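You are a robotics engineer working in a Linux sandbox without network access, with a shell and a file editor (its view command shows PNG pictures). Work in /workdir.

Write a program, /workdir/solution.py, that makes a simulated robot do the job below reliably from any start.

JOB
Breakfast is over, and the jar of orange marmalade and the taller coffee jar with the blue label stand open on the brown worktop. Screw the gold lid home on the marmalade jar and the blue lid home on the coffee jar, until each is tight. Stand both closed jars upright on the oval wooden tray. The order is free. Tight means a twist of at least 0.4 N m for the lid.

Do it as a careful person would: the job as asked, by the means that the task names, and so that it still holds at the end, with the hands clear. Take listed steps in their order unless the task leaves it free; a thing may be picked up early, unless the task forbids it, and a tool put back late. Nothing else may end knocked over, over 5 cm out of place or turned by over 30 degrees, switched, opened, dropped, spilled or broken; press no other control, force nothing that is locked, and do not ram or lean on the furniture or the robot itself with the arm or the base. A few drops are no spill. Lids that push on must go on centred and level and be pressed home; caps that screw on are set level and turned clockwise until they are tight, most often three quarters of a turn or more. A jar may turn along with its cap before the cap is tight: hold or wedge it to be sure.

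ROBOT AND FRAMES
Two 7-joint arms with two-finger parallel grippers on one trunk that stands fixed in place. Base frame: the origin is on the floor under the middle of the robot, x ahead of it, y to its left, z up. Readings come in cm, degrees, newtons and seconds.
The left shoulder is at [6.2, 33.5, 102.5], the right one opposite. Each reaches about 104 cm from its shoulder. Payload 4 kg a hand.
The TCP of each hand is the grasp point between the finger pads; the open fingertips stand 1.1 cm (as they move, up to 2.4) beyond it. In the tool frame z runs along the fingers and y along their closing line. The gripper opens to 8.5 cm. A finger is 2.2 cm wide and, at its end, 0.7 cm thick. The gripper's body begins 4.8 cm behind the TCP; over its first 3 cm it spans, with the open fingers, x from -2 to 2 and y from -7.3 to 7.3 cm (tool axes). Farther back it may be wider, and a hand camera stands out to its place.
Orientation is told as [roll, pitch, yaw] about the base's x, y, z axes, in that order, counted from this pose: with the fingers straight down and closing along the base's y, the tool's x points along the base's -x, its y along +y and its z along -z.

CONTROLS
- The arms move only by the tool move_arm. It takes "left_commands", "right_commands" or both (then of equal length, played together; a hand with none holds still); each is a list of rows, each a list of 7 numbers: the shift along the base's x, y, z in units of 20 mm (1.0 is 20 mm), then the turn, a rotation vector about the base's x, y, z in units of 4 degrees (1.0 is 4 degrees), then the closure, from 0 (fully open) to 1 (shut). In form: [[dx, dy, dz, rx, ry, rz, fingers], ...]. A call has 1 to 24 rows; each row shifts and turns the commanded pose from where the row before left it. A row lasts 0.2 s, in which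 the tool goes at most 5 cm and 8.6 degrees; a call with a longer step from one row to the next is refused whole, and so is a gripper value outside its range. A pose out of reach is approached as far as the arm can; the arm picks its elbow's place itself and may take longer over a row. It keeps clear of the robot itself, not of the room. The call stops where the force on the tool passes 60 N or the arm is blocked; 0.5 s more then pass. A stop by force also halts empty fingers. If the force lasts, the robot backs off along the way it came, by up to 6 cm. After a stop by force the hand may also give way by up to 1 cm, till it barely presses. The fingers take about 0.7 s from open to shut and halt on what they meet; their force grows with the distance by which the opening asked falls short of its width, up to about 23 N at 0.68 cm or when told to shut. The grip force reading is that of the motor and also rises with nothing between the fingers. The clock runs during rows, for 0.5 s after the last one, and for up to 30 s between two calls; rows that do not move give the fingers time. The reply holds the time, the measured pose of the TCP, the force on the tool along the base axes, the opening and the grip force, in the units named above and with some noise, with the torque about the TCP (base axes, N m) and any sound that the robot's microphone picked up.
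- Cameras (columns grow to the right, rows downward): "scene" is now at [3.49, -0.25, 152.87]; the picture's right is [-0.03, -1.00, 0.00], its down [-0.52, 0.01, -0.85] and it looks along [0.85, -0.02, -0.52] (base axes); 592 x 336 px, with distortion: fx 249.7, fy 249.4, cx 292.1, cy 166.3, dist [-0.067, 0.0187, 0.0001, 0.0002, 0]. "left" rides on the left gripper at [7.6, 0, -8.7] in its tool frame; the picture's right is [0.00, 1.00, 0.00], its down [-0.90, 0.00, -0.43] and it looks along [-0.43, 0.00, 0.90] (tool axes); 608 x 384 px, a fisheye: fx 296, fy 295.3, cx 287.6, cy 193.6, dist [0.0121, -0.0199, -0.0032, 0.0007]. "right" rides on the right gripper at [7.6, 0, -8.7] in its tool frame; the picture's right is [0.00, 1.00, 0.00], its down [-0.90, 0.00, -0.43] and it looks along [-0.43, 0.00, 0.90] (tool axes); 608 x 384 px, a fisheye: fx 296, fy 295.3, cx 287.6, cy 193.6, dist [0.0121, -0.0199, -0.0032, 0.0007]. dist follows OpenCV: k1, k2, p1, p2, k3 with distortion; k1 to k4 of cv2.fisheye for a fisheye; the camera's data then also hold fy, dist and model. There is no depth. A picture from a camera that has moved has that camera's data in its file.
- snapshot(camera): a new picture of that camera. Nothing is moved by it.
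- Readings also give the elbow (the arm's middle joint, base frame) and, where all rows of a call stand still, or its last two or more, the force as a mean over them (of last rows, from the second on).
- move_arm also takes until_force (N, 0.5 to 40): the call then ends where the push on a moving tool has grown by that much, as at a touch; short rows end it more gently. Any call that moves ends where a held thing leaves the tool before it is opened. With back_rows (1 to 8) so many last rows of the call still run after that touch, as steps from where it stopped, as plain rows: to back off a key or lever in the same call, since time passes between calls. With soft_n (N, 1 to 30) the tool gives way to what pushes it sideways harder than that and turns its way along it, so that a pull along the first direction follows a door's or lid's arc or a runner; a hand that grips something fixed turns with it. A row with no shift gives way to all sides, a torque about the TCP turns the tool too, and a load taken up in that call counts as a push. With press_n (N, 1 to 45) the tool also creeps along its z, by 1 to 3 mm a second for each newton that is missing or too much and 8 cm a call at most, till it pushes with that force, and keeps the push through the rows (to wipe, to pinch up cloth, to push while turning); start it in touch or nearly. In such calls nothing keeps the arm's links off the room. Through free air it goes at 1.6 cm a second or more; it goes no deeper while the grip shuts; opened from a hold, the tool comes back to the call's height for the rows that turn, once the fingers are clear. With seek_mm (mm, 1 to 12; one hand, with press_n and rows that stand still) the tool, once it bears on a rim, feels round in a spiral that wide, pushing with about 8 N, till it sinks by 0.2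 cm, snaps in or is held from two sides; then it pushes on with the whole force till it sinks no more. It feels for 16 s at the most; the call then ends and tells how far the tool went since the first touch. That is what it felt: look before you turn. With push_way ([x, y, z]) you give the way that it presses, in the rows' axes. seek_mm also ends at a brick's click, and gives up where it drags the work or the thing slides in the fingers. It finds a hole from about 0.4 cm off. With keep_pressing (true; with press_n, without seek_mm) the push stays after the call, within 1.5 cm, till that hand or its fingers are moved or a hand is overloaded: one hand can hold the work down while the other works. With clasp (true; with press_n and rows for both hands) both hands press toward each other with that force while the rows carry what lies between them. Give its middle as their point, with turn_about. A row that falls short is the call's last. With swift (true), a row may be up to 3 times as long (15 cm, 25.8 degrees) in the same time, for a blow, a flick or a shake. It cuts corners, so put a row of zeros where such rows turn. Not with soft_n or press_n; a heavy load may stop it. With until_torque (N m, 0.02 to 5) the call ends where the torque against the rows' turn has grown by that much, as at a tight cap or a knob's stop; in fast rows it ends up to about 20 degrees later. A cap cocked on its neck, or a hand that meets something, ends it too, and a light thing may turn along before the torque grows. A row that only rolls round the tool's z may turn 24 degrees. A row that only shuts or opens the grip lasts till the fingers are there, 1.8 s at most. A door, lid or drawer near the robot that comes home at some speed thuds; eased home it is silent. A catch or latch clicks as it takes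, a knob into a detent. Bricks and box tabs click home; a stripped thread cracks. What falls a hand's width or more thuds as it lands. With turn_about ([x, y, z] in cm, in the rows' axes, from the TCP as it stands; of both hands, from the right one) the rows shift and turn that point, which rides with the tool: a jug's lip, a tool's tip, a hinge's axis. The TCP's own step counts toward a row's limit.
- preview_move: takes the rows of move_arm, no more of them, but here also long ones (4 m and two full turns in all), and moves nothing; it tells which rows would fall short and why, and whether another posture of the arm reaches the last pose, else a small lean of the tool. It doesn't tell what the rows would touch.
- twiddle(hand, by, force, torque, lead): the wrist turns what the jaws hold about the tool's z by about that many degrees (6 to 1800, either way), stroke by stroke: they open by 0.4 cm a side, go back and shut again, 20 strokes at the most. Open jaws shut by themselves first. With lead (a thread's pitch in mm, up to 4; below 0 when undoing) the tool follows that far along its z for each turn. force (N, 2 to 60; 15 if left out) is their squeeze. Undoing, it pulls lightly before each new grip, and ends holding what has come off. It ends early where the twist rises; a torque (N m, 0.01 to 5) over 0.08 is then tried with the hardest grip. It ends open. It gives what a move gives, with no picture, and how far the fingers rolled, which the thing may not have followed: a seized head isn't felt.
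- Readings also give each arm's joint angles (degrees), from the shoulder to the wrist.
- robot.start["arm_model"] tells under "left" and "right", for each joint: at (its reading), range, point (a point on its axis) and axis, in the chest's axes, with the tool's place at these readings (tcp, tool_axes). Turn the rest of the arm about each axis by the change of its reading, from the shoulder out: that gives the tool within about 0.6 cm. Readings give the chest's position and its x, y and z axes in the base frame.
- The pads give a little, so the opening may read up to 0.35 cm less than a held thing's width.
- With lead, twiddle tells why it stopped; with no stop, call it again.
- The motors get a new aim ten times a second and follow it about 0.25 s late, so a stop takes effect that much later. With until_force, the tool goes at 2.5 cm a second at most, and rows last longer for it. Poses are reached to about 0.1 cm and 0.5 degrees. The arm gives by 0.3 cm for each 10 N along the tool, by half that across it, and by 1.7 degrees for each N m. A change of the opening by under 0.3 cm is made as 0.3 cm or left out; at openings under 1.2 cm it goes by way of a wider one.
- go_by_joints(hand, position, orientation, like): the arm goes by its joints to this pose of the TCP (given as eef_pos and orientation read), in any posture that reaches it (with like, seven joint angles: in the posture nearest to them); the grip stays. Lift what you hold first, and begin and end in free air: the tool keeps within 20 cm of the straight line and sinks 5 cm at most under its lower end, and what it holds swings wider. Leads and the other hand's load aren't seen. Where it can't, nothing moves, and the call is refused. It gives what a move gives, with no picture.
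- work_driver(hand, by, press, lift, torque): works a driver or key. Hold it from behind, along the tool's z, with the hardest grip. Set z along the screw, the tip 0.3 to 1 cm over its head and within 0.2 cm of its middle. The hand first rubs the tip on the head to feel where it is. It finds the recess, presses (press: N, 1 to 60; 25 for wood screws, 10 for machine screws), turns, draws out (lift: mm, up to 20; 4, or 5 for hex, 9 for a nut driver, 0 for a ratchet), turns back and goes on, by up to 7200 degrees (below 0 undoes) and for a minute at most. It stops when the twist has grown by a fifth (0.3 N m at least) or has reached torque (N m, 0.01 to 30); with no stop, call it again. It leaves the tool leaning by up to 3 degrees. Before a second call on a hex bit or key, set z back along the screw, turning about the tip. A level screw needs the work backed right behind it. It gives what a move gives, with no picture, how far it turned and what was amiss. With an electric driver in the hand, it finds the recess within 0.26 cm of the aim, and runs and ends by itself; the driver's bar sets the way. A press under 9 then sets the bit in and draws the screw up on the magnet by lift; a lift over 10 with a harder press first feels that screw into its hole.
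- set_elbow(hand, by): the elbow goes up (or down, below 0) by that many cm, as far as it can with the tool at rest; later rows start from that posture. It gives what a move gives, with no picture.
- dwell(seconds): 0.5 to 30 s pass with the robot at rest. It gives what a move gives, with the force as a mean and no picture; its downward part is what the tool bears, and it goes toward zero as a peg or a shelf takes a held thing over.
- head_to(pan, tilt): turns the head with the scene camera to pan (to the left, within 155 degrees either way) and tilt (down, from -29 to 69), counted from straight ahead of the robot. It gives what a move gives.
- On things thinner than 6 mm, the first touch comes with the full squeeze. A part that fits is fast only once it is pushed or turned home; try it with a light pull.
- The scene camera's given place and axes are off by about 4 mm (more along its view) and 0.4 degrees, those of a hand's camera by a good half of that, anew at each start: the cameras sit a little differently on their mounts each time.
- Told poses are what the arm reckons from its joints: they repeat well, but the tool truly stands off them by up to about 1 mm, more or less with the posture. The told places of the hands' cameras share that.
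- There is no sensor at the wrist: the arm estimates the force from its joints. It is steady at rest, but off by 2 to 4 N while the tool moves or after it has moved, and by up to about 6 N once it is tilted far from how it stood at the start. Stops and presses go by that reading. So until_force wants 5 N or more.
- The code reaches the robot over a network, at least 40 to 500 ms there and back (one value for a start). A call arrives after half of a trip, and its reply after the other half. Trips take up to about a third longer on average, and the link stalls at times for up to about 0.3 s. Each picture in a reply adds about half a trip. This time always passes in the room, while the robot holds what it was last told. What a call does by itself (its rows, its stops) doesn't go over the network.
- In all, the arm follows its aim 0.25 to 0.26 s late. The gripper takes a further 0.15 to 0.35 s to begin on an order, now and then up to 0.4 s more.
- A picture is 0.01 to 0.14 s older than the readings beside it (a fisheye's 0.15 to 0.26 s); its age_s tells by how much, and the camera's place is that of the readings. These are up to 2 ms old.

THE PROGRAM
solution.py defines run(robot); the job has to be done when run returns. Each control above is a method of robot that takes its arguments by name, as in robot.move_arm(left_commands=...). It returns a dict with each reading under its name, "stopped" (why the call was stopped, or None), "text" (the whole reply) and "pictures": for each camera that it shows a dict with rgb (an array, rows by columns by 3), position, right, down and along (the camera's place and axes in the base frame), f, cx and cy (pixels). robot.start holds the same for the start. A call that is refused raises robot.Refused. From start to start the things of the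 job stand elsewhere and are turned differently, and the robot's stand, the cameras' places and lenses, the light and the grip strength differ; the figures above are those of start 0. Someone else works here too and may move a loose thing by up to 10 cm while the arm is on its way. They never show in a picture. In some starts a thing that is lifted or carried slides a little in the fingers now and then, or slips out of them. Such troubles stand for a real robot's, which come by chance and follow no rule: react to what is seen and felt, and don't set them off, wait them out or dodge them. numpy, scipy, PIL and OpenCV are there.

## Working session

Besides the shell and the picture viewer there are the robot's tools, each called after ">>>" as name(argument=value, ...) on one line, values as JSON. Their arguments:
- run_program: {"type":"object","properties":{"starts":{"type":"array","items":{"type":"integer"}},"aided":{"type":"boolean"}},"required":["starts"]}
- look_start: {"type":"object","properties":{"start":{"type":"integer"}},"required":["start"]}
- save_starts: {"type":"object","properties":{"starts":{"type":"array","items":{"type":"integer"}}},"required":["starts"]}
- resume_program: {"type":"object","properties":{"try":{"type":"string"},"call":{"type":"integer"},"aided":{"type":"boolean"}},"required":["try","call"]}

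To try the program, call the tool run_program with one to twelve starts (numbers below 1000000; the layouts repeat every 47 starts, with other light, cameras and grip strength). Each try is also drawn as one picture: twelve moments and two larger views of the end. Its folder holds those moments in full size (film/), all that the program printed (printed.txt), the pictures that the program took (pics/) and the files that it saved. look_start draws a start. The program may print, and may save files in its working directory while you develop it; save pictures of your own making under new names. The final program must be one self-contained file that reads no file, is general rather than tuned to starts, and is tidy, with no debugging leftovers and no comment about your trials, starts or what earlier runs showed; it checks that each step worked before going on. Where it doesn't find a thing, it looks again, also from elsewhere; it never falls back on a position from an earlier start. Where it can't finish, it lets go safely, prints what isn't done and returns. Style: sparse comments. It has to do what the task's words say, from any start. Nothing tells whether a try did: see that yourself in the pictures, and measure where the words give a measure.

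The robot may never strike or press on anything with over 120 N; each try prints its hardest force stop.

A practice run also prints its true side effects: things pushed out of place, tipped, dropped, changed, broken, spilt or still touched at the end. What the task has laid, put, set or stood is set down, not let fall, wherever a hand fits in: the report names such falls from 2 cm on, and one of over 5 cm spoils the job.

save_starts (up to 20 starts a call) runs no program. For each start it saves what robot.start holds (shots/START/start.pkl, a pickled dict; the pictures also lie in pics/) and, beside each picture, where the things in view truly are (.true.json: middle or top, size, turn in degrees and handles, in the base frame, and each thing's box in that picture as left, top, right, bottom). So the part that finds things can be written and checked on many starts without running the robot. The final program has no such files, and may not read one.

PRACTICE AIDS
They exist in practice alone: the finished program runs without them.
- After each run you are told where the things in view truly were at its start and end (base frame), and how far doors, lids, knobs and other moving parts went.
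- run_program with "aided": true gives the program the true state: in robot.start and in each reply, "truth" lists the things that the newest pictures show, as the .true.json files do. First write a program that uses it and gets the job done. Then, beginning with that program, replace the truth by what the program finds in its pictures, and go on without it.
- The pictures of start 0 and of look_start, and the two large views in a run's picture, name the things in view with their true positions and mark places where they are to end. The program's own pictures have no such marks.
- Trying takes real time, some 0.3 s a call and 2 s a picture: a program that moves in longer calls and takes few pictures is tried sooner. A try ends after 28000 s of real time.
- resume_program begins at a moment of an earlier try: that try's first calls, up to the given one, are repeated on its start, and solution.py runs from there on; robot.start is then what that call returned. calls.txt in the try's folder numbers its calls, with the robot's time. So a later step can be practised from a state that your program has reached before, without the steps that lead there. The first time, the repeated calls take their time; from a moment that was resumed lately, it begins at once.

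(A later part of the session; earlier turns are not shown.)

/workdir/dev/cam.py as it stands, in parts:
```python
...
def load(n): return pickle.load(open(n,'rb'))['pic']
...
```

```bash
cd /workdir; ls; ls dev; cat dev/base.py; cat dev/cam.py; cat dev/mont.py; cat dev/summ.py
```

```text
dev
pics
runs
shots
solution.py
start0
base.py
cam.py
e1.py
e2.py
e3.py
e4.py
e5.py
e6.py
e7.py
e8.py
e9.py
m.png
m0.png
m1.png
mont.py
summ.py
import numpy as np, cv2, pickle
from scipy.spatial.transform import Rotation as Rot
from scipy.optimize import least_squares
R0=np.diag([-1.,1.,-1.])
def rot_of(o): return Rot.from_euler('xyz',o,degrees=True).as_matrix()@R0
def ori_of(R): return Rot.from_matrix(R@R0).as_euler('xyz',degrees=True)
def rv(v): return Rot.from_rotvec(np.radians(v)).as_matrix()
def tool(heading,lean,roll=0.):
    # lean from straight down towards heading; roll 0: camera below/behind, 180: camera above
    return rv([0,0,heading])@rv([0,-lean,0])@R0@rv([0,0,roll])
class Kin:
    def __init__(s,start,hand):
        m=start['arm_model'][hand]
        s.at=np.array(m['at']); s.rng=np.array(m['range']); C=np.array(start['chest axes']).T; c=np.array(start['chest position'])
        s.pt=np.array(m['point'])@C.T+c; ax=np.array(m['axis'])@C.T; s.ax=ax/np.linalg.norm(ax,axis=1)[:,None]
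        s.tcp=C@np.array(m['tcp'])+c; s.R=C@np.array(m['tool_axes']).T
    def fk(s,q,full=False):
        R=np.eye(3); t=np.zeros(3); P=[];A=[]
        Rs=Rot.from_rotvec(s.ax*np.radians(q-s.at)[:,None]).as_matrix()
        for i in range(7):
            P.append(R@s.pt[i]+t);A.append(R@s.ax[i])
            t=t+R@(s.pt[i]-Rs[i]@s.pt[i]); R=R@Rs[i]
        if full: return R@s.tcp+t,R@s.R,np.array(P),np.array(A)
        return R@s.tcp+t,R@s.R
    def ik(s,p,R,q0,w=0.02):
        def f(q):
            a,B=s.fk(q)
            return np.r_[a-p,Rot.from_matrix(B@R.T).as_rotvec()*30,w*np.radians(q-q0)]
        r=least_squares(f,np.clip(q0,s.rng[:,0]+3.1,s.rng[:,1]-3.1),bounds=(s.rng[:,0]+3,s.rng[:,1]-3))
        return r.x,np.linalg.norm(r.fun[:6])
class Bot:
    def __init__(s,robot):
        s.r=robot; s.s=robot.start; s.grip={h:1-s.s[h+'_grip_width']/8.5 if s.s[h+'_grip_width']<8.4 else 0. for h in('left','right')}
        for h in s.grip:
            if s.s[h+'_grip_force']>5: s.grip[h]=1.
        s.n=0; s.aim={h:s.pose(h) for h in('left','right')}
    def call(s,name,**k):
        o=getattr(s.r,name)(**k)
        if 'left_eef_pos' in o: s.s=o
        e=[l for l in extra(o) if 'joints allow' not in l]
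        if e and name not in('snapshot',): print('   >>',name,e)
        if name in('go_by_joints','twiddle','set_elbow'): s.aim[k['hand']]=s.pose(k['hand'])
        return o
    def pose(s,h): return np.array(s.s[h+'_eef_pos']),rot_of(s.s[h+'_orientation'])
    def show(s,h,tag=''):
        o=s.s; print(tag,h,'t',o['time'],'p',o[h+'_eef_pos'],'o',o[h+'_orientation'],'F',o[h+'_contact_force'],'T',o[h+'_torque'],'w',o[h+'_grip_width'],o[h+'_grip_force'],'q',o[h+'_joint angles'],'stop',o['stopped'])
    def move(s,h,p=None,R=None,g=None,step=3.,turn=7.,hold=0,**k):
        p0,Ra=s.aim[h]
        p=p0 if p is None else np.array(p,float); R=Ra if R is None else R
        if g is not None: s.grip[h]=g
        d=p-p0; w=np.degrees(Rot.from_matrix(R@Ra.T).as_rotvec())
        n=max(1,int(np.ceil(max(np.linalg.norm(d)/step,np.linalg.norm(w)/turn))))
        rows=[[*(d/n/2),*(w/n/4),s.grip[h]]]*n+[[0,0,0,0,0,0,s.grip[h]]]*hold
        for i in range(0,len(rows),24):
            o=s.call('move_arm',**{h+'_commands':[list(map(float,r)) for r in rows[i:i+24]]},**k)
            if o['stopped']: break
        s.aim[h]=s.pose(h) if o['stopped'] or 'short' in o['text'] or k.get('press_n') else (p,R)
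        return o
    def snap(s,c,tag=None):
        o=s.call('snapshot',camera=c)
        pic=o['pictures'][c]
        s.n+=1
        pickle.dump({'pic':pic,'truth':o.get('truth'),'state':{k:v for k,v in s.s.items() if k not in('pictures','text')}},open(f'v_{s.n:02d}_{tag or c}.pkl','wb'))
        return pic
def posture(K,hand,p,R,swivel,sgn=1):
    # swivel: elbow's angle from straight up, positive outwards
    S=K.pt[1]; W=np.array(p)-30.95*R[:,2]; d=np.linalg.norm(W-S); u=(W-S)/d
    a=(42.08**2-31.44**2+d*d)/(2*d); r=np.sqrt(max(42.08**2-a*a,0))
    up=np.array([0,0,1.])-u*u[2]; up/=np.linalg.norm(up); out=np.cross(up,u)*(1 if hand=='left' else -1)
    E=S+a*u+r*(np.cos(np.radians(swivel))*up+np.sin(np.radians(swivel))*out)
    best=None
    for q5 in(0,-90,90):
      for q7 in(-100,0,100):
        q=np.array([0,40,0,50,q5,sgn*50,q7],float)
        def f(q):
            t,B,P,A=K.fk(q,True)
            return np.r_[t-p,Rot.from_matrix(B@R.T).as_rotvec()*30,.1*(P[3]-E)]
        lo,hi=K.rng[:,0]+2.,K.rng[:,1]-2.; lo[1]=0
        if sgn>0: lo[5]=0
        else: hi[5]=0
        s=least_squares(f,q,bounds=(lo,hi),max_nfev=40)
        if best is None or s.cost<best.cost: best=s
        if best.cost<.02: return best.x,np.linalg.norm(best.fun[:6])
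    return best.x,np.linalg.norm(best.fun[:6])
def jgo(b,h,p,R,swivel,sgn=1):
    K=Kin(b.r.start,h); q,e=posture(K,h,np.array(p,float),R,swivel,sgn); print('like',q.round(),round(e,2))
    b.call('go_by_joints',hand=h,position=list(map(float,p)),orientation=list(map(float,ori_of(R))),like=list(map(float,q))); b.show(h,'jgo'); print('   elbow',b.s[h+'_elbow'])
def extra(o):
    return [l for l in o['text'].split('\n') if not any(l.startswith(k) for k in('time','left_','right_','chest','head pan'))]
import numpy as np, cv2, pickle
def project(pic,P):
    d=np.asarray(P,float)-pic['position']
    x,y,z=d@pic['right'],d@pic['down'],d@pic['along']
    k=pic['dist']
    if pic['model']=='fisheye':
        r=np.hypot(x,y)+1e-9; t=np.arctan2(r,z); t2=t*t
        s=t*(1+t2*(k[0]+t2*(k[1]+t2*(k[2]+t2*k[3]))))/r
        u,v=x*s,y*s
    else:
        z=np.maximum(z,1e-3); a,b=x/z,y/z; r2=a*a+b*b; s=1+r2*(k[0]+r2*(k[1]+r2*k[4]))
        u=a*s+2*k[2]*a*b+k[3]*(r2+2*a*a); v=b*s+k[2]*(r2+2*b*b)+2*k[3]*a*b
    return np.stack([pic['cx']+pic['f']*u,pic['cy']+pic['fy']*v],-1)
def rays(pic,uv):
    K=np.array([[pic['f'],0,pic['cx']],[0,pic['fy'],pic['cy']],[0,0,1]])
    uv=np.asarray(uv,float).reshape(-1,1,2)
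    und=cv2.fisheye.undistortPoints if pic['model']=='fisheye' else cv2.undistortPoints
    n=und(uv,K,np.array(pic['dist'],float)).reshape(-1,2)
    d=n[:,:1]*pic['right']+n[:,1:]*pic['down']+pic['along']
    return d/np.linalg.norm(d,axis=1)[:,None]
def on_plane(pic,uv,z):
    d=rays(pic,uv); return pic['position']+d*((z-pic['position'][2])/d[:,2])[:,None]
def tri(obs):
    A=np.zeros((3,3));b=np.zeros(3)
    for pic,uv in obs:
        d=rays(pic,uv)[0]; M=np.eye(3)-np.outer(d,d); A+=M; b+=M@pic['position']
    return np.linalg.solve(A,b)
def load(n): return pickle.load(open(n,'rb'))['pic']
def ortho(pic,x0,x1,y0,y1,z,res):
    X,Y=np.meshgrid(np.arange(x1,x0,-res),np.arange(y1,y0,-res),indexing='ij')
    uv=project(pic,np.stack([X,Y,np.full_like(X,z)],-1)).astype(np.float32)
    return cv2.remap(pic['rgb'],uv[...,0],uv[...,1],cv2.INTER_LINEAR)
import sys,pickle,cv2,numpy as np,glob
# usage: mont.py dir cols scale idx...
d=sys.argv[1]; cols=int(sys.argv[2]); sc=float(sys.argv[3]); idx=[int(a) for a in sys.argv[4:]]
ims=[]
for i in idx:
    f=glob.glob(f'{d}/v_{i:02d}_*.pkl')[0]; im=pickle.load(open(f,'rb'))['pic']['rgb']
    im=cv2.resize(im,(int(608*sc),int(384*sc)),interpolation=cv2.INTER_CUBIC); cv2.putText(im,f.split('/')[-1][2:-4],(5,15),0,.5,(255,255,0)); ims.append(im)
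while len(ims)%cols: ims.append(ims[0]*0)
cv2.imwrite('/workdir/dev/m.png',np.vstack([np.hstack(ims[r:r+cols]) for r in range(0,len(ims),cols)])[...,::-1])
import pickle, json, glob, numpy as np, cv2
for s in range(37):
    d=pickle.load(open(f'shots/{s}/start.pkl','rb'))
    th={}
    for c in ['scene','left','right']:
        for t in json.load(open(f'shots/{s}/pics/000_{c}.true.json'))['things']:
            th[(t['name'],tuple(t.get('centre',[])))]=t
    o=f"{s} "
    for k,t in sorted(th.items()):
        if 'size' in t: o+=f" |{t['name'][:6]} {t['centre']} {t['size'][0]} y{t['yaw']}"
        else: o+=' |'+str(t)
    print(o)
```

```bash
cd /workdir; python dev/summ.py; ls runs; ls shots/0 shots/0/pics; cat shots/0/pics/*scene*.true.json | head -120
```

```text
0  |coffee [93.9, -32.3, 92.9] 8.0 y58.0 |lid [73.0, -11.0, 85.5] 6.1 y-90.0 |orange [86.3, -18.7, 89.9] 7.2 y-4.0 |oval w [84.0, 8.0, 85.6] 24.4 y-90.0
1  |coffee [85.6, -26.1, 92.9] 8.0 y21.0 |lid [67.0, -19.0, 86.1] 6.6 y-90.0 |orange [91.9, -9.0, 89.9] 7.2 y-147.0 |oval w [79.0, 13.0, 85.6] 24.4 y-90.0
2  |coffee [90.6, -27.8, 92.9] 8.0 y-57.0 |orange [85.6, -9.8, 89.9] 7.2 y1.0 |oval w [77.7, 15.4, 85.6] 24.4 y109.0
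3  |coffee [67.6, -9.9, 92.9] 8.0 y-114.0 |lid [57.0, -19.0, 86.1] 6.6 y-90.0 |lid [58.0, -6.0, 85.5] 6.1 y-90.0 |orange [82.3, -9.1, 89.9] 7.2 y-28.0 |oval w [73.8, 13.1, 85.6] 24.4 y-90.0
4  |coffee [83.3, -27.1, 92.9] 8.0 y147.0 |orange [96.0, -19.3, 89.9] 7.2 y65.0 |oval w [74.3, 11.0, 85.6] 24.4 y-91.0
5  |coffee [85.9, -26.5, 92.9] 8.0 y70.0 |lid [72.0, -19.0, 86.1] 6.6 y-90.0 |lid [73.0, -6.0, 85.5] 6.1 y-90.0 |orange [95.0, -9.7, 89.9] 7.2 y-145.0 |oval w [80.3, 16.5, 85.6] 24.4 y74.0
6  |coffee [72.6, -11.9, 92.9] 8.0 y-97.0 |lid [62.0, -19.0, 86.1] 6.6 y-90.0 |lid [63.0, -6.0, 85.5] 6.1 y-90.0 |orange [83.9, -12.3, 89.9] 7.2 y-111.0 |oval w [76.8, 18.2, 85.6] 24.4 y-80.0 |{'name': 'sliding worktop', 'centre': [74.7, -1.1, 83.7], 'handles': [[53.8, 0.0, 83.8]], 'moves': 'slides', 'axis': [0.0, -1.0, 0.0], 'now': -0.0, 'shut_open': [0.0, 30.5], 'box': [200, 198, 542, 366]}
7  |coffee [85.7, -26.3, 92.9] 8.0 y-158.0 |orange [92.3, -11.3, 89.9] 7.2 y139.0 |oval w [78.0, 12.5, 85.6] 24.4 y-90.0
8  |coffee [94.9, -24.5, 92.9] 8.0 y-30.0 |orange [79.0, -11.5, 89.9] 7.2 y92.0 |oval w [79.9, 15.7, 85.6] 24.4 y76.0
9  |coffee [92.9, -23.0, 92.9] 8.0 y157.0 |orange [82.7, -7.4, 89.9] 7.2 y163.0 |oval w [92.3, 14.1, 85.6] 24.4 y-81.0
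10  |coffee [84.8, -26.4, 92.9] 8.0 y157.0 |lid [67.0, -19.0, 86.1] 6.6 y-90.0 |lid [68.0, -6.0, 85.5] 6.1 y-90.0 |orange [89.5, -14.9, 89.9] 7.2 y-123.0 |oval w [85.0, 12.3, 85.6] 24.4 y-96.0
11  |coffee [94.0, -14.5, 92.9] 8.0 y95.0 |orange [84.6, -0.8, 89.9] 7.2 y86.0 |oval w [82.2, 16.9, 85.6] 24.4 y-89.0
12  |coffee [83.9, -24.4, 92.9] 8.0 y82.0 |orange [95.1, -16.7, 89.9] 7.2 y99.0 |oval w [88.4, 7.1, 85.6] 24.4 y-175.0
13  |coffee [78.7, -27.7, 92.9] 8.0 y32.0 |lid [62.0, -19.0, 86.1] 6.6 y-90.0 |lid [63.0, -6.0, 85.5] 6.1 y-90.0 |orange [77.6, -13.7, 89.9] 7.2 y116.0 |oval w [75.9, 15.8, 85.6] 24.4 y1.0
14  |coffee [87.2, -21.2, 92.9] 8.0 y14.0 |lid [67.0, -19.0, 86.1] 6.6 y-90.0 |orange [88.0, -9.0, 89.9] 7.2 y-45.0 |oval w [87.2, 13.6, 85.6] 24.4 y101.0
15  |coffee [88.6, -18.6, 92.9] 8.0 y54.0 |lid [67.0, -19.0, 86.1] 6.6 y-90.0 |lid [68.0, -6.0, 85.5] 6.1 y-90.0 |orange [82.3, -7.8, 89.9] 7.2 y86.0 |oval w [86.4, 15.5, 85.6] 24.4 y178.0
16  |coffee [76.9, -19.0, 92.9] 8.0 y-80.0 |lid [67.0, -19.0, 86.1] 6.6 y-90.0 |lid [68.0, -6.0, 85.5] 6.1 y-90.0 |orange [93.6, -11.6, 89.9] 7.2 y25.0 |oval w [79.0, 13.0, 85.6] 24.4 y-90.0
17  |coffee [95.6, -18.3, 92.9] 8.0 y-47.0 |lid [67.0, -24.0, 86.1] 6.6 y-90.0 |lid [68.0, -11.0, 85.5] 6.1 y-90.0 |orange [80.8, -15.6, 89.9] 7.2 y-60.0 |oval w [79.0, 8.0, 85.6] 24.4 y-90.0
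18  |coffee [76.3, -20.8, 92.9] 8.0 y96.0 |orange [90.0, -18.6, 89.9] 7.2 y-36.0 |oval w [79.0, 13.0, 85.6] 24.4 y-90.0
19  |coffee [78.9, -23.1, 92.9] 8.0 y101.0 |orange [86.9, -7.3, 89.9] 7.2 y123.0 |oval w [76.7, 16.6, 85.6] 24.4 y101.0
20  |coffee [89.2, -25.3, 92.9] 8.0 y64.0 |orange [76.5, -31.0, 89.9] 7.2 y13.0 |oval w [86.7, 9.4, 85.6] 24.4 y102.0
21  |coffee [93.3, -32.3, 92.9] 8.0 y-64.0 |lid [68.0, -11.0, 85.5] 6.1 y-90.0 |orange [96.9, -14.4, 89.9] 7.2 y-82.0 |oval w [76.0, 11.1, 85.6] 24.4 y-176.0 |salt s [67.2, 41.0, 89.2] 4.2 y-90.0
22  |coffee [81.7, -11.3, 92.9] 8.0 y-69.0 |lid [67.0, -19.0, 86.1] 6.6 y-90.0 |lid [68.0, -6.0, 85.5] 6.1 y-90.0 |orange [91.7, -23.1, 89.9] 7.2 y-154.0 |oval w [79.0, 13.0, 85.6] 24.4 y-90.0
23  |coffee [79.0, -25.2, 92.9] 8.0 y160.0 |lid [67.0, -19.0, 86.1] 6.6 y-90.0 |lid [68.0, -6.0, 85.5] 6.1 y-90.0 |orange [93.8, -6.9, 89.9] 7.2 y-18.0 |oval w [87.0, 19.9, 85.6] 24.4 y88.0
24  |coffee [71.2, -21.9, 92.9] 8.0 y-89.0 |lid [62.0, -24.0, 86.1] 6.6 y-90.0 |lid [63.0, -11.0, 85.5] 6.1 y-90.0 |orange [84.7, -27.3, 89.9] 7.2 y99.0 |oval w [70.5, 10.0, 85.6] 24.4 y-77.0
25  |coffee [88.6, -22.2, 92.9] 8.0 y-162.0 |lid [72.0, -24.0, 86.1] 6.6 y-90.0 |orange [89.1, -10.7, 89.9] 7.2 y-86.0 |oval w [88.7, 13.4, 85.6] 24.4 y-91.0 |salt s [65.7, 41.0, 89.2] 4.2 y-90.0
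26  |coffee [98.8, -22.2, 92.9] 8.0 y-69.0 |lid [72.0, -19.0, 86.1] 6.6 y-90.0 |lid [73.0, -6.0, 85.5] 6.1 y-90.0 |orange [89.1, -7.0, 89.9] 7.2 y10.0 |oval w [86.3, 13.7, 85.6] 24.4 y80.0
27  |coffee [91.7, -21.6, 92.9] 8.0 y-175.0 |orange [93.2, -9.1, 89.9] 7.2 y96.0 |oval w [79.0, 13.0, 85.6] 24.4 y-90.0
28  |coffee [81.0, -22.6, 92.9] 8.0 y-151.0 |lid [67.0, -19.0, 86.1] 6.6 y-90.0 |lid [68.0, -6.0, 85.5] 6.1 y-90.0 |orange [86.2, -7.4, 89.9] 7.2 y131.0 |oval w [80.9, 18.0, 85.6] 24.4 y81.0
29  |coffee [85.5, -28.7, 92.9] 8.0 y3.0 |lid [67.0, -19.0, 86.1] 6.6 y-90.0 |orange [95.7, -13.8, 89.9] 7.2 y-122.0 |oval w [79.0, 13.0, 85.6] 24.4 y-90.0
30  |coffee [77.5, -14.5, 92.9] 8.0 y-139.0 |lid [62.0, -19.0, 86.1] 6.6 y-90.0 |lid [63.0, -6.0, 85.5] 6.1 y-90.0 |orange [90.0, -9.2, 89.9] 7.2 y68.0 |oval w [80.5, 13.4, 85.6] 24.4 y-93.0 |{'name': 'sliding worktop', 'centre': [74.7, -1.1, 83.7], 'handles': [[53.8, 0.0, 83.8]], 'moves': 'slides', 'axis': [0.0, -1.0, 0.0], 'now': -0.0, 'shut_open': [0.0, 30.5], 'box': [210, 188, 534, 354]}
31  |coffee [81.1, -6.7, 92.9] 8.0 y-155.0 |lid [67.0, -19.0, 86.1] 6.6 y-90.0 |lid [68.0, -6.0, 85.5] 6.1 y-90.0 |orange [93.1, -8.4, 89.9] 7.2 y82.0 |oval w [79.1, 17.3, 85.6] 24.4 y95.0
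32  |coffee [88.8, -27.7, 92.9] 8.0 y-123.0 |lid [67.0, -19.0, 86.1] 6.6 y-90.0 |lid [68.0, -6.0, 85.5] 6.1 y-90.0 |orange [94.2, -5.6, 89.9] 7.2 y2.0 |oval w [79.0, 15.4, 85.6] 24.4 y-90.0
33  |coffee [90.1, -22.7, 92.9] 8.0 y-16.0 |orange [100.9, -12.6, 89.9] 7.2 y166.0 |oval w [87.5, 7.4, 85.6] 24.4 y93.0
34  |coffee [78.0, -28.0, 92.9] 8.0 y179.0 |lid [72.0, -19.0, 86.1] 6.6 y-90.0 |lid [73.0, -6.0, 85.5] 6.1 y-90.0 |orange [99.0, -25.6, 89.9] 7.2 y-50.0 |oval w [79.7, 15.9, 85.6] 24.4 y3.0
35  |coffee [84.6, -23.9, 92.9] 8.0 y-150.0 |lid [63.0, -6.0, 85.5] 6.1 y-90.0 |orange [72.7, -24.9, 89.9] 7.2 y-24.0 |oval w [74.0, 13.0, 85.6] 24.4 y-90.0
36  |coffee [82.3, -27.9, 92.9] 8.0 y134.0 |lid [67.0, -19.0, 86.1] 6.6 y-90.0 |lid [68.0, -6.0, 85.5] 6.1 y-90.0 |orange [82.8, -10.5, 89.9] 7.2 y-122.0 |oval w [79.0, 13.0, 85.6] 24.4 y-90.0
003_start3
004_start1
005_start1
006_start1
007_start1
008_start1
009_start1
010_start1
011_start31
012_start31
013_start1
014_start1
015_start1
016_start1
017_start31
shots/0:
pics
start.pkl

shots/0/pics:
000_left.json
000_left.png
000_left.true.json
000_right.json
000_right.png
000_right.true.json
000_scene.json
000_scene.png
000_scene.true.json
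{"time_s": 0.0, "things": [{"name": "orange marmalade jar", "centre": [86.3, -18.7, 89.9], "size": [7.2, 7.2, 10.3], "yaw": -4.0, "tilt": 0, "foot_top_z": [84.8, 95.1], "box": [323, 177, 342, 205]}, {"name": "oval wooden tray", "centre": [84.0, 8.0, 85.6], "size": [24.4, 33.6, 1.7], "yaw": -90.0, "tilt": 0, "foot_top_z": [84.8, 86.5], "box": [236, 179, 297, 233]}, {"name": "coffee jar", "centre": [93.9, -32.3, 92.9], "size": [8.0, 8.0, 16.3], "yaw": 58.0, "tilt": 0, "foot_top_z": [84.8, 101.1], "box": [349, 155, 371, 194]}, {"name": "lid", "centre": [73.0, -11.0, 85.5], "size": [6.1, 6.1, 1.4], "yaw": -90.0, "tilt": 0, "foot_top_z": [84.8, 86.2], "box": [309, 215, 324, 229]}]}
```

View /workdir/start0/pics/000_scene.png

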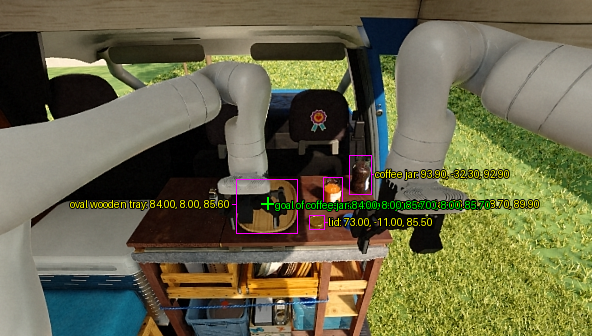

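```bash
cd /workdir; cat dev/e5.py; echo -----; cat dev/e6.py; echo ----; cat dev/e7.py; echo ---; cat dev/e8.py; cat runs/*/calls.txt | wc -l
```

```text
def tr(o):
    for t in o.get('truth',[]):
        if t['name'] in('lid','orange marmalade jar') and abs(t['centre'][1]+9)<3: print('     ',t['name'],t['centre'],t['yaw'],t['tilt'])
def brief(b,tag):
    o=b.s; print(tag,'t',o['time'],'p',o['right_eef_pos'],'yaw',o['right_orientation'][2],'F',o['right_contact_force'],'Tz',o['right_torque'][2],'LTz',o['left_torque'][2],'LFz',o['left_contact_force'][2],'w',o['right_grip_width'],o['right_grip_force'],'q7',o['right_joint angles'][6],o['stopped'])
def run(robot):
    b=Bot(robot)
    b.call('twiddle',hand='right',by=540,force=20,torque=.7,lead=3); brief(b,'tw'); tr(b.call('snapshot',camera='left'))
    b.call('move_arm',right_commands=[[0,0,0,0,0,0,1]]); brief(b,'shut')
    for i in range(4):
        o=b.call('move_arm',right_commands=[[0,0,0,0,0,-.5,1]]*2+[[0,0,0,0,0,0,1]]*2); brief(b,f'turn{i}'); tr(b.call('snapshot',camera='left'))
    for i in range(8):
        o=b.call('move_arm',right_commands=[[0,0,0,0,0,.75,1]]*2+[[0,0,0,0,0,0,1]]*2); brief(b,f'undo{i}'); tr(b.call('snapshot',camera='left'))
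-----
def tr(o,y=-19):
    for t in o.get('truth',[]):
        if t['name']=='coffee jar' or t['name']=='lid' and t['size'][2]>2: print('     ',t['name'],t['centre'],t['yaw'],t['tilt'])
def brief(b,tag):
    o=b.s; print(tag,'t',o['time'],'p',o['right_eef_pos'],'yaw',o['right_orientation'][2],'F',o['right_contact_force'],'Tz',o['right_torque'][2],'LTz',o['left_torque'][2],'LFz',o['left_contact_force'][2],'w',o['right_grip_width'],'q7',o['right_joint angles'][6],o['stopped'])
def lb(b,tag):
    o=b.s; print(tag,'t',o['time'],'p',o['left_eef_pos'],'aim',b.aim['left'][0].round(2),'o',o['left_orientation'],'F',o['left_contact_force'],'w',o['left_grip_width'],o['left_grip_force'],o['stopped'])
def run(robot):
    b=Bot(robot)
    b.call('head_to',pan=-3,tilt=40)
    J=np.array([81.1,-6.7,84.8]); RL=tool(-28,82,180)
    jgo(b,'right',[60,-22,105],tool(0,0,20),-10)
    for roll in(20,110,200):
        b.move('right',[67,-19,92],tool(0,0,roll),hold=3); b.snap('right')
    b.move('right',[67,-19,92],tool(0,0,20),hold=3)
    b.move('right',[67,-19,87.4],step=1,hold=3); b.snap('right')
    o=b.move('right',g=1.,hold=3); b.show('right','grip'); b.snap('right')
    b.move('right',[67,-19,90],hold=3)
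    b.move('right',[66,-28,104],hold=3); b.show('right')
    jgo(b,'left',[58,7,104],RL,0,-1)
    g=J+[0,0,6.2]
    b.move('left',g-RL[:,2]*13,hold=3); lb(b,'pre'); b.snap('left')
    b.move('left',g,step=1.5,hold=3); lb(b,'at'); b.snap('left')
    o=b.move('left',g=1.,hold=3); lb(b,'grip')
    for z in(.5,1,1.5,2,2.5,3):
        b.move('left',g+[0,0,z],step=.5,hold=3); lb(b,'lift')
    tr(b.call('snapshot',camera='left'))
    W=np.array([66,-17,91.])
    b.move('left',g+[-4,-8,3],step=2,hold=3); lb(b,'via')
    b.move('left',W+[0,0,1.5],tool(-40,82,180),step=2,hold=3); lb(b,'W')
    b.move('left',W-[0,0,1],step=.3,until_force=5); lb(b,'down'); tr(b.call('snapshot',camera='left'))
    b.move('left',g=0.,hold=3); lb(b,'open');b.move('left',W,hold=2); b.move('left',g=1.,hold=3); lb(b,'shut'); b.snap('left'); tr(b.call('snapshot',camera='left'))
    R=tool(0,0,130)
    b.move('right',[62,-26,106],R,hold=3);
    b.move('right',np.r_[W[:2],106]-R[:,0]*7.5,R,hold=3); b.show('right'); b.snap('right')
    b.move('right',np.r_[W[:2],106]-R[:,0]*4,R,hold=3); b.show('right'); b.snap('right')
    b.move('right',np.r_[W[:2],105.],R,hold=3); b.show('right'); b.snap('right'); b.snap('left')
    b.move('right',R=tool(0,0,10),hold=3); b.show('right'); tr(b.call('snapshot',camera='right'))
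----
def tr(o,y=-19):
    print('     ',[(t['centre'],t['yaw'],t['tilt']) for t in o.get('truth',[]) if t['name']=='coffee jar' or t['name']=='lid' and t['size'][2]>2])
def brief(b,tag):
    o=b.s; print(tag,o['time'],o['right_eef_pos'],'yaw',o['right_orientation'][2],'F',o['right_contact_force'],'Tz',o['right_torque'][2],o['left_torque'][2],'w',o['right_grip_width'],'q7',o['right_joint angles'][6],(o['stopped'] or '')[:20])
def run(robot):
    b=Bot(robot)
    b.move('right',[66.1,-17.2,100],step=.3,until_force=6); brief(b,'touch'); tr(b.call('snapshot',camera='left'))
    for i in range(8):
        o=b.call('move_arm',right_commands=[[0,0,0,0,0,-2,1]]*5,press_n=6,until_torque=.6); brief(b,f'turn{i}')
        if o['stopped']: break
    tr(b.call('snapshot',camera='right'))
    for i in range(2):
        b.call('twiddle',hand='right',by=720,force=20,torque=.7,lead=3); brief(b,'tw'); tr(b.call('snapshot',camera='right'))
    b.call('move_arm',right_commands=[[0,0,0,0,0,0,1]]); brief(b,'shut')
    for i in range(5):
        o=b.call('move_arm',right_commands=[[0,0,0,0,0,-.5,1]]*2+[[0,0,0,0,0,0,1]]*2); brief(b,f'turn{i}'); tr(b.call('snapshot',camera='right'))
    b.snap('left')
---
def tr(b,tag):
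    o=b.call('snapshot',camera='scene'); print(tag,b.s['time'],b.s['left_eef_pos'],b.s['left_contact_force'],[(t['centre'],t['yaw']) for t in o['truth'] if 'tray' in t['name']])
def run(robot):
    b=Bot(robot); g=b.pose('left')[0]; tr(b,'0')
    b.move('left',g+[0,0,9],hold=2); tr(b,'up')
    b.move('left',[76,8,99],hold=2); tr(b,'half')
    b.move('left',[75,18,99],tool(-12,82,180),hold=2); tr(b,'side')
    b.move('left',[85,17,97],hold=2); tr(b,'side')
686
```

```bash
cd /workdir; for d in runs/*; do echo $d $(ls $d | grep v_ | tr '\n' ' '); done; python - <<'E'
import pickle,numpy as np
for s in range(0,37,3):
    d=pickle.load(open(f'shots/{s}/start.pkl','rb'))
    print(s,d['left_eef_pos'],d['left_orientation'],d['right_eef_pos'],d['right_orientation'],d['head pan, tilt'],d['chest position'],d['left_joint angles'],d['right_joint angles'])
print(d.keys()); print(d['arm_model']['left']); print({k:v for k,v in d['pictures']['left'].items() if k!='rgb'})
E
```

```text
runs/003_start3
runs/004_start1 v_01_scene.pkl v_02_right.pkl v_03_right.pkl v_04_right.pkl v_05_right.pkl v_06_right.pkl v_07_scene.pkl v_08_left.pkl v_09_scene.pkl v_10_scene.pkl v_11_scene.pkl v_12_scene.pkl v_13_scene.pkl
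runs/005_start1 v_01_left.pkl v_02_left.pkl v_03_left.pkl v_04_right.pkl v_05_right.pkl v_06_right.pkl v_07_right.pkl v_08_right.pkl v_09_left.pkl v_10_right.pkl v_11_right.pkl v_12_left.pkl v_13_scene.pkl
runs/006_start1 v_01_right.pkl v_02_right.pkl v_03_right.pkl v_04_right.pkl v_05_left.pkl v_06_right.pkl v_07_right.pkl v_08_left.pkl v_09_scene.pkl
runs/007_start1
runs/008_start1 v_01_left.pkl v_02_left.pkl v_03_left.pkl
runs/009_start1 v_01_left.pkl
runs/010_start1
runs/011_start31 v_01_right.pkl v_02_right.pkl v_03_right.pkl v_04_right.pkl v_05_right.pkl v_06_left.pkl v_07_left.pkl v_08_left.pkl v_09_right.pkl v_10_right.pkl v_11_right.pkl v_12_left.pkl
runs/012_start31 v_01_left.pkl
runs/013_start1
runs/014_start1
runs/015_start1
runs/016_start1 v_01_scene.pkl v_02_scene.pkl v_03_scene.pkl
runs/017_start31
0 [45.38, 7.3, 112.21] [0.0, 0.0, 0.0] [33.1, -17.99, 118.24] [0.0, -0.2, 0.0] [-1.5, 31.4] [-0.0, 0.02, 102.49] [22.3, 23.0, -17.9, 64.8, 6.9, 93.2, 141.5] [27.5, -0.3, -1.3, 81.7, 0.1, 98.4, 151.2]
3 [34.99, 13.71, 115.89] [0.0, 0.1, -0.2] [33.33, -17.48, 121.37] [0.0, 0.0, -0.1] [17.7, 50.3] [0.0, -0.0, 102.49] [18.0, 5.5, -17.5, 80.3, 1.6, 94.5, 144.9] [30.2, 1.3, 0.9, 74.4, 0.0, 104.3, 150.6]
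6 [43.66, 14.41, 112.17] [0.0, 0.0, 0.0] [41.49, -19.96, 112.23] [0.1, -0.1, 0.0] [20.3, 40.9] [-0.02, 0.01, 102.47] [-3.0, 19.2, -43.1, 74.5, 13.0, 91.1, 141.8] [-10.0, 11.6, -37.8, 82.0, 7.1, 88.6, 152.5]
9 [36.49, 9.24, 117.6] [0.0, 0.0, 0.0] [38.61, -24.9, 118.5] [0.0, -0.1, 0.0] [15.2, 32.6] [-0.0, 0.03, 102.48] [32.1, 10.6, -7.4, 70.9, 1.4, 98.6, 140.9] [-2.0, 4.1, -17.4, 77.0, 1.3, 99.0, 164.8]
12 [37.17, 5.51, 120.72] [-0.1, 0.0, -0.1] [30.06, -22.6, 123.76] [0.1, 0.0, 0.0] [-12.9, 40.1] [-0.01, 0.01, 102.47] [43.9, 15.5, 4.3, 58.5, -1.3, 106.0, 139.9] [84.3, -10.0, 47.7, 76.8, 7.8, 109.7, 145.6]
15 [36.05, 10.79, 120.51] [0.0, 0.0, 0.0] [41.51, -19.92, 112.2] [0.1, 0.0, -0.1] [5.0, 43.4] [-0.0, -0.01, 102.48] [34.8, 9.4, -1.8, 66.9, 0.3, 103.7, 143.4] [-13.3, 12.5, -42.6, 81.9, 8.4, 88.8, 151.1]
18 [35.77, 11.71, 115.19] [0.0, 0.0, 0.0] [31.6, -20.51, 122.89] [0.0, -0.1, 0.0] [5.7, 50.2] [0.0, 0.01, 102.48] [29.9, 7.4, -6.5, 79.2, 0.8, 93.6, 143.7] [55.1, -3.3, 27.0, 75.7, 1.6, 107.2, 152.2]
21 [44.81, 10.25, 112.23] [0.0, 0.0, -0.1] [32.46, -18.97, 120.86] [0.0, 0.0, -0.1] [12.5, 29.9] [-0.02, 0.01, 102.49] [15.0, 20.6, -24.0, 69.0, 8.2, 92.0, 142.8] [40.7, -1.2, 12.7, 77.8, 0.2, 103.4, 152.0]
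24 [37.57, 3.14, 124.87] [-0.1, -0.1, 0.2] [43.21, -32.87, 115.22] [0.1, 0.0, 0.1] [-8.3, 43.4] [-0.01, 0.0, 102.47] [45.5, 21.3, 4.8, 42.0, -2.0, 116.7, 137.9] [56.2, 15.0, 76.0, 80.0, -14.7, 96.1, -162.2]
27 [35.59, 12.19, 120.1] [0.0, 0.0, 0.0] [31.5, -20.54, 123.42] [0.0, 0.0, 0.0] [7.2, 41.6] [-0.01, 0.02, 102.5] [29.9, 7.7, -6.2, 69.7, 0.9, 102.6, 144.2] [54.8, -3.0, 26.9, 74.4, 1.4, 108.3, 152.4]
30 [44.83, 10.19, 112.21] [0.0, 0.0, 0.0] [41.32, -20.26, 115.88] [0.0, -0.1, -0.1] [-1.9, 37.5] [0.0, 0.01, 102.48] [15.8, 20.5, -22.8, 68.9, 7.8, 92.0, 143.0] [-0.5, 9.9, -25.4, 75.9, 4.3, 95.1, 155.8]
33 [37.0, 6.67, 118.19] [0.0, 0.0, 0.0] [31.97, -19.73, 123.85] [0.0, 0.1, 0.1] [-8.5, 32.2] [0.0, -0.0, 102.48] [39.1, 13.5, -1.4, 66.0, 0.3, 100.5, 139.6] [41.0, -1.1, 13.9, 72.0, 0.3, 109.2, 153.0]
36 [35.98, 10.84, 115.62] [0.0, 0.0, 0.0] [40.41, -21.8, 116.75] [0.0, 0.0, 0.1] [0.4, 38.0] [0.01, -0.0, 102.49] [35.5, 8.2, -0.9, 77.4, 0.1, 94.4, 143.6] [-12.9, 9.4, -38.0, 76.0, 5.8, 96.6, 156.1]
dict_keys(['stopped', 'text', 'time', 'left_eef_pos', 'left_orientation', 'left_contact_force', 'left_torque', 'left_grip_width', 'left_grip_force', 'left_joint angles', 'left_elbow', 'right_eef_pos', 'right_orientation', 'right_contact_force', 'right_torque', 'right_grip_width', 'right_grip_force', 'right_joint angles', 'right_elbow', 'chest position', 'chest axes', 'head pan, tilt', 'pictures', 'arm_model'])
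{'at': [35.49, 8.16, -0.93, 77.42, 0.11, 94.43, 143.64], 'range': [[-175.0, 175.0], [-126.0, 126.0], [-175.0, 175.0], [2.0, 145.0], [-175.0, 175.0], [-117.0, 117.0], [-175.0, 175.0]], 'point': [[6.0, 33.0, -12.84], [6.31, 33.44, 0.0], [9.11, 32.22, 20.83], [11.16, 29.98, 41.65], [27.51, 17.13, 43.26], [36.0, 10.85, 44.08], [35.99, 10.84, 27.33]], 'axis': [[0.0, 0.0, -1.0], [0.5805, 0.8142, 0.0], [0.1155, -0.0824, 0.9899], [0.5935, 0.8048, -0.0023], [0.8025, -0.5916, 0.0771], [0.5934, 0.8049, -0.0004], [-0.0004, -0.0002, -1.0]], 'slides': [False, False, False, False, False, False, False], 'tcp': [35.98, 10.83, 13.13], 'tool_axes': [[-1.0, 0.0006, 0.0004], [0.0006, 1.0, -0.0002], [-0.0004, -0.0002, -1.0]]}
{'position': array([ 28.49,  10.81, 124.38]), 'right': array([ 0.0014,  1.    , -0.001 ]), 'down': array([ 9.035e-01, -8.000e-04,  4.286e-01]), 'along': array([ 0.4287, -0.0016, -0.9035]), 'f': 296.0, 'cx': 287.6, 'cy': 193.6, 'fy': 295.3, 'dist': array([ 0.0121, -0.0199, -0.0032,  0.0007]), 'model': 'fisheye', 'age_s': 0.216}
```

```bash
cd /workdir; python dev/mont.py runs/004_start1 3 1 1 2 3 4 5 6 7 8 9
```

```text
(no output)
```

View /workdir/dev/m.png

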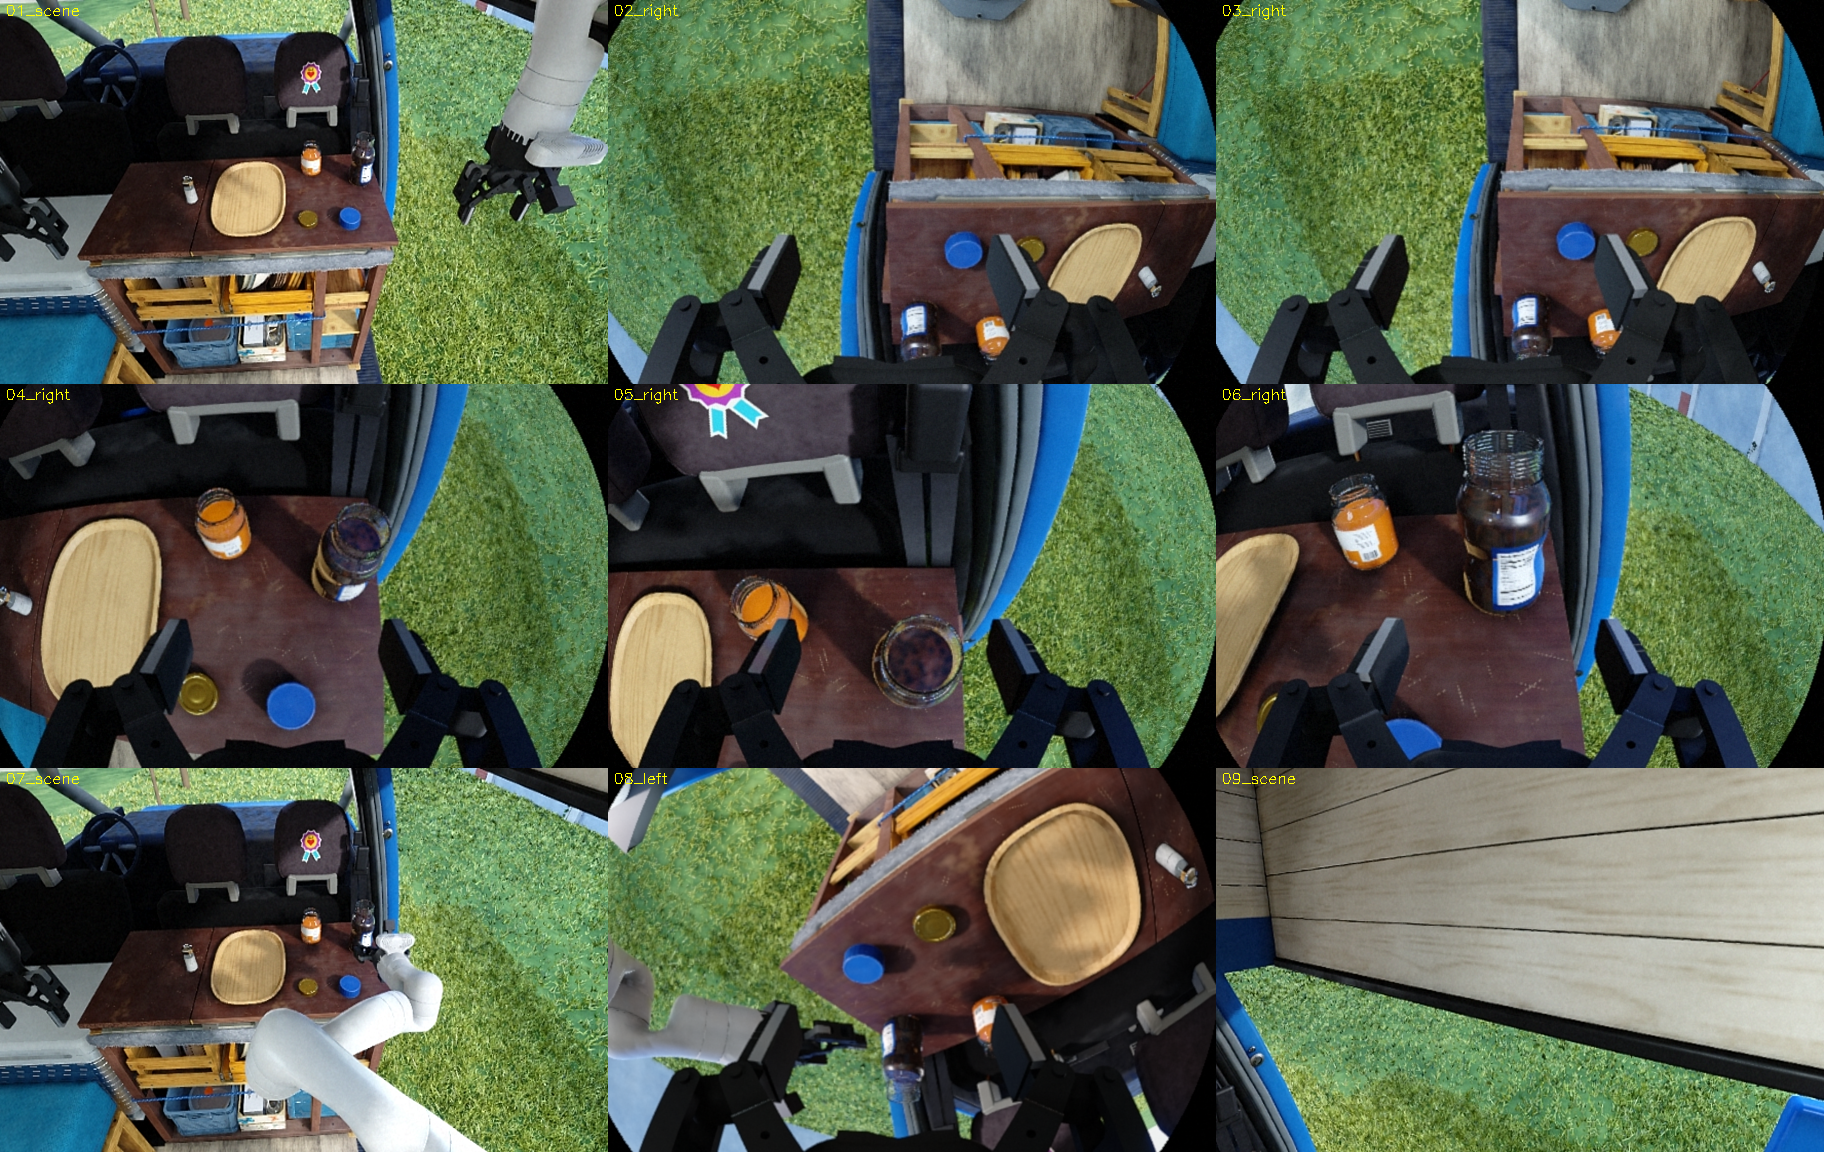

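```bash
cd /workdir; python dev/mont.py runs/011_start31 3 1 1 2 3 4 5 6 7 8 9 10 11 12
```

```text
(no output)
```

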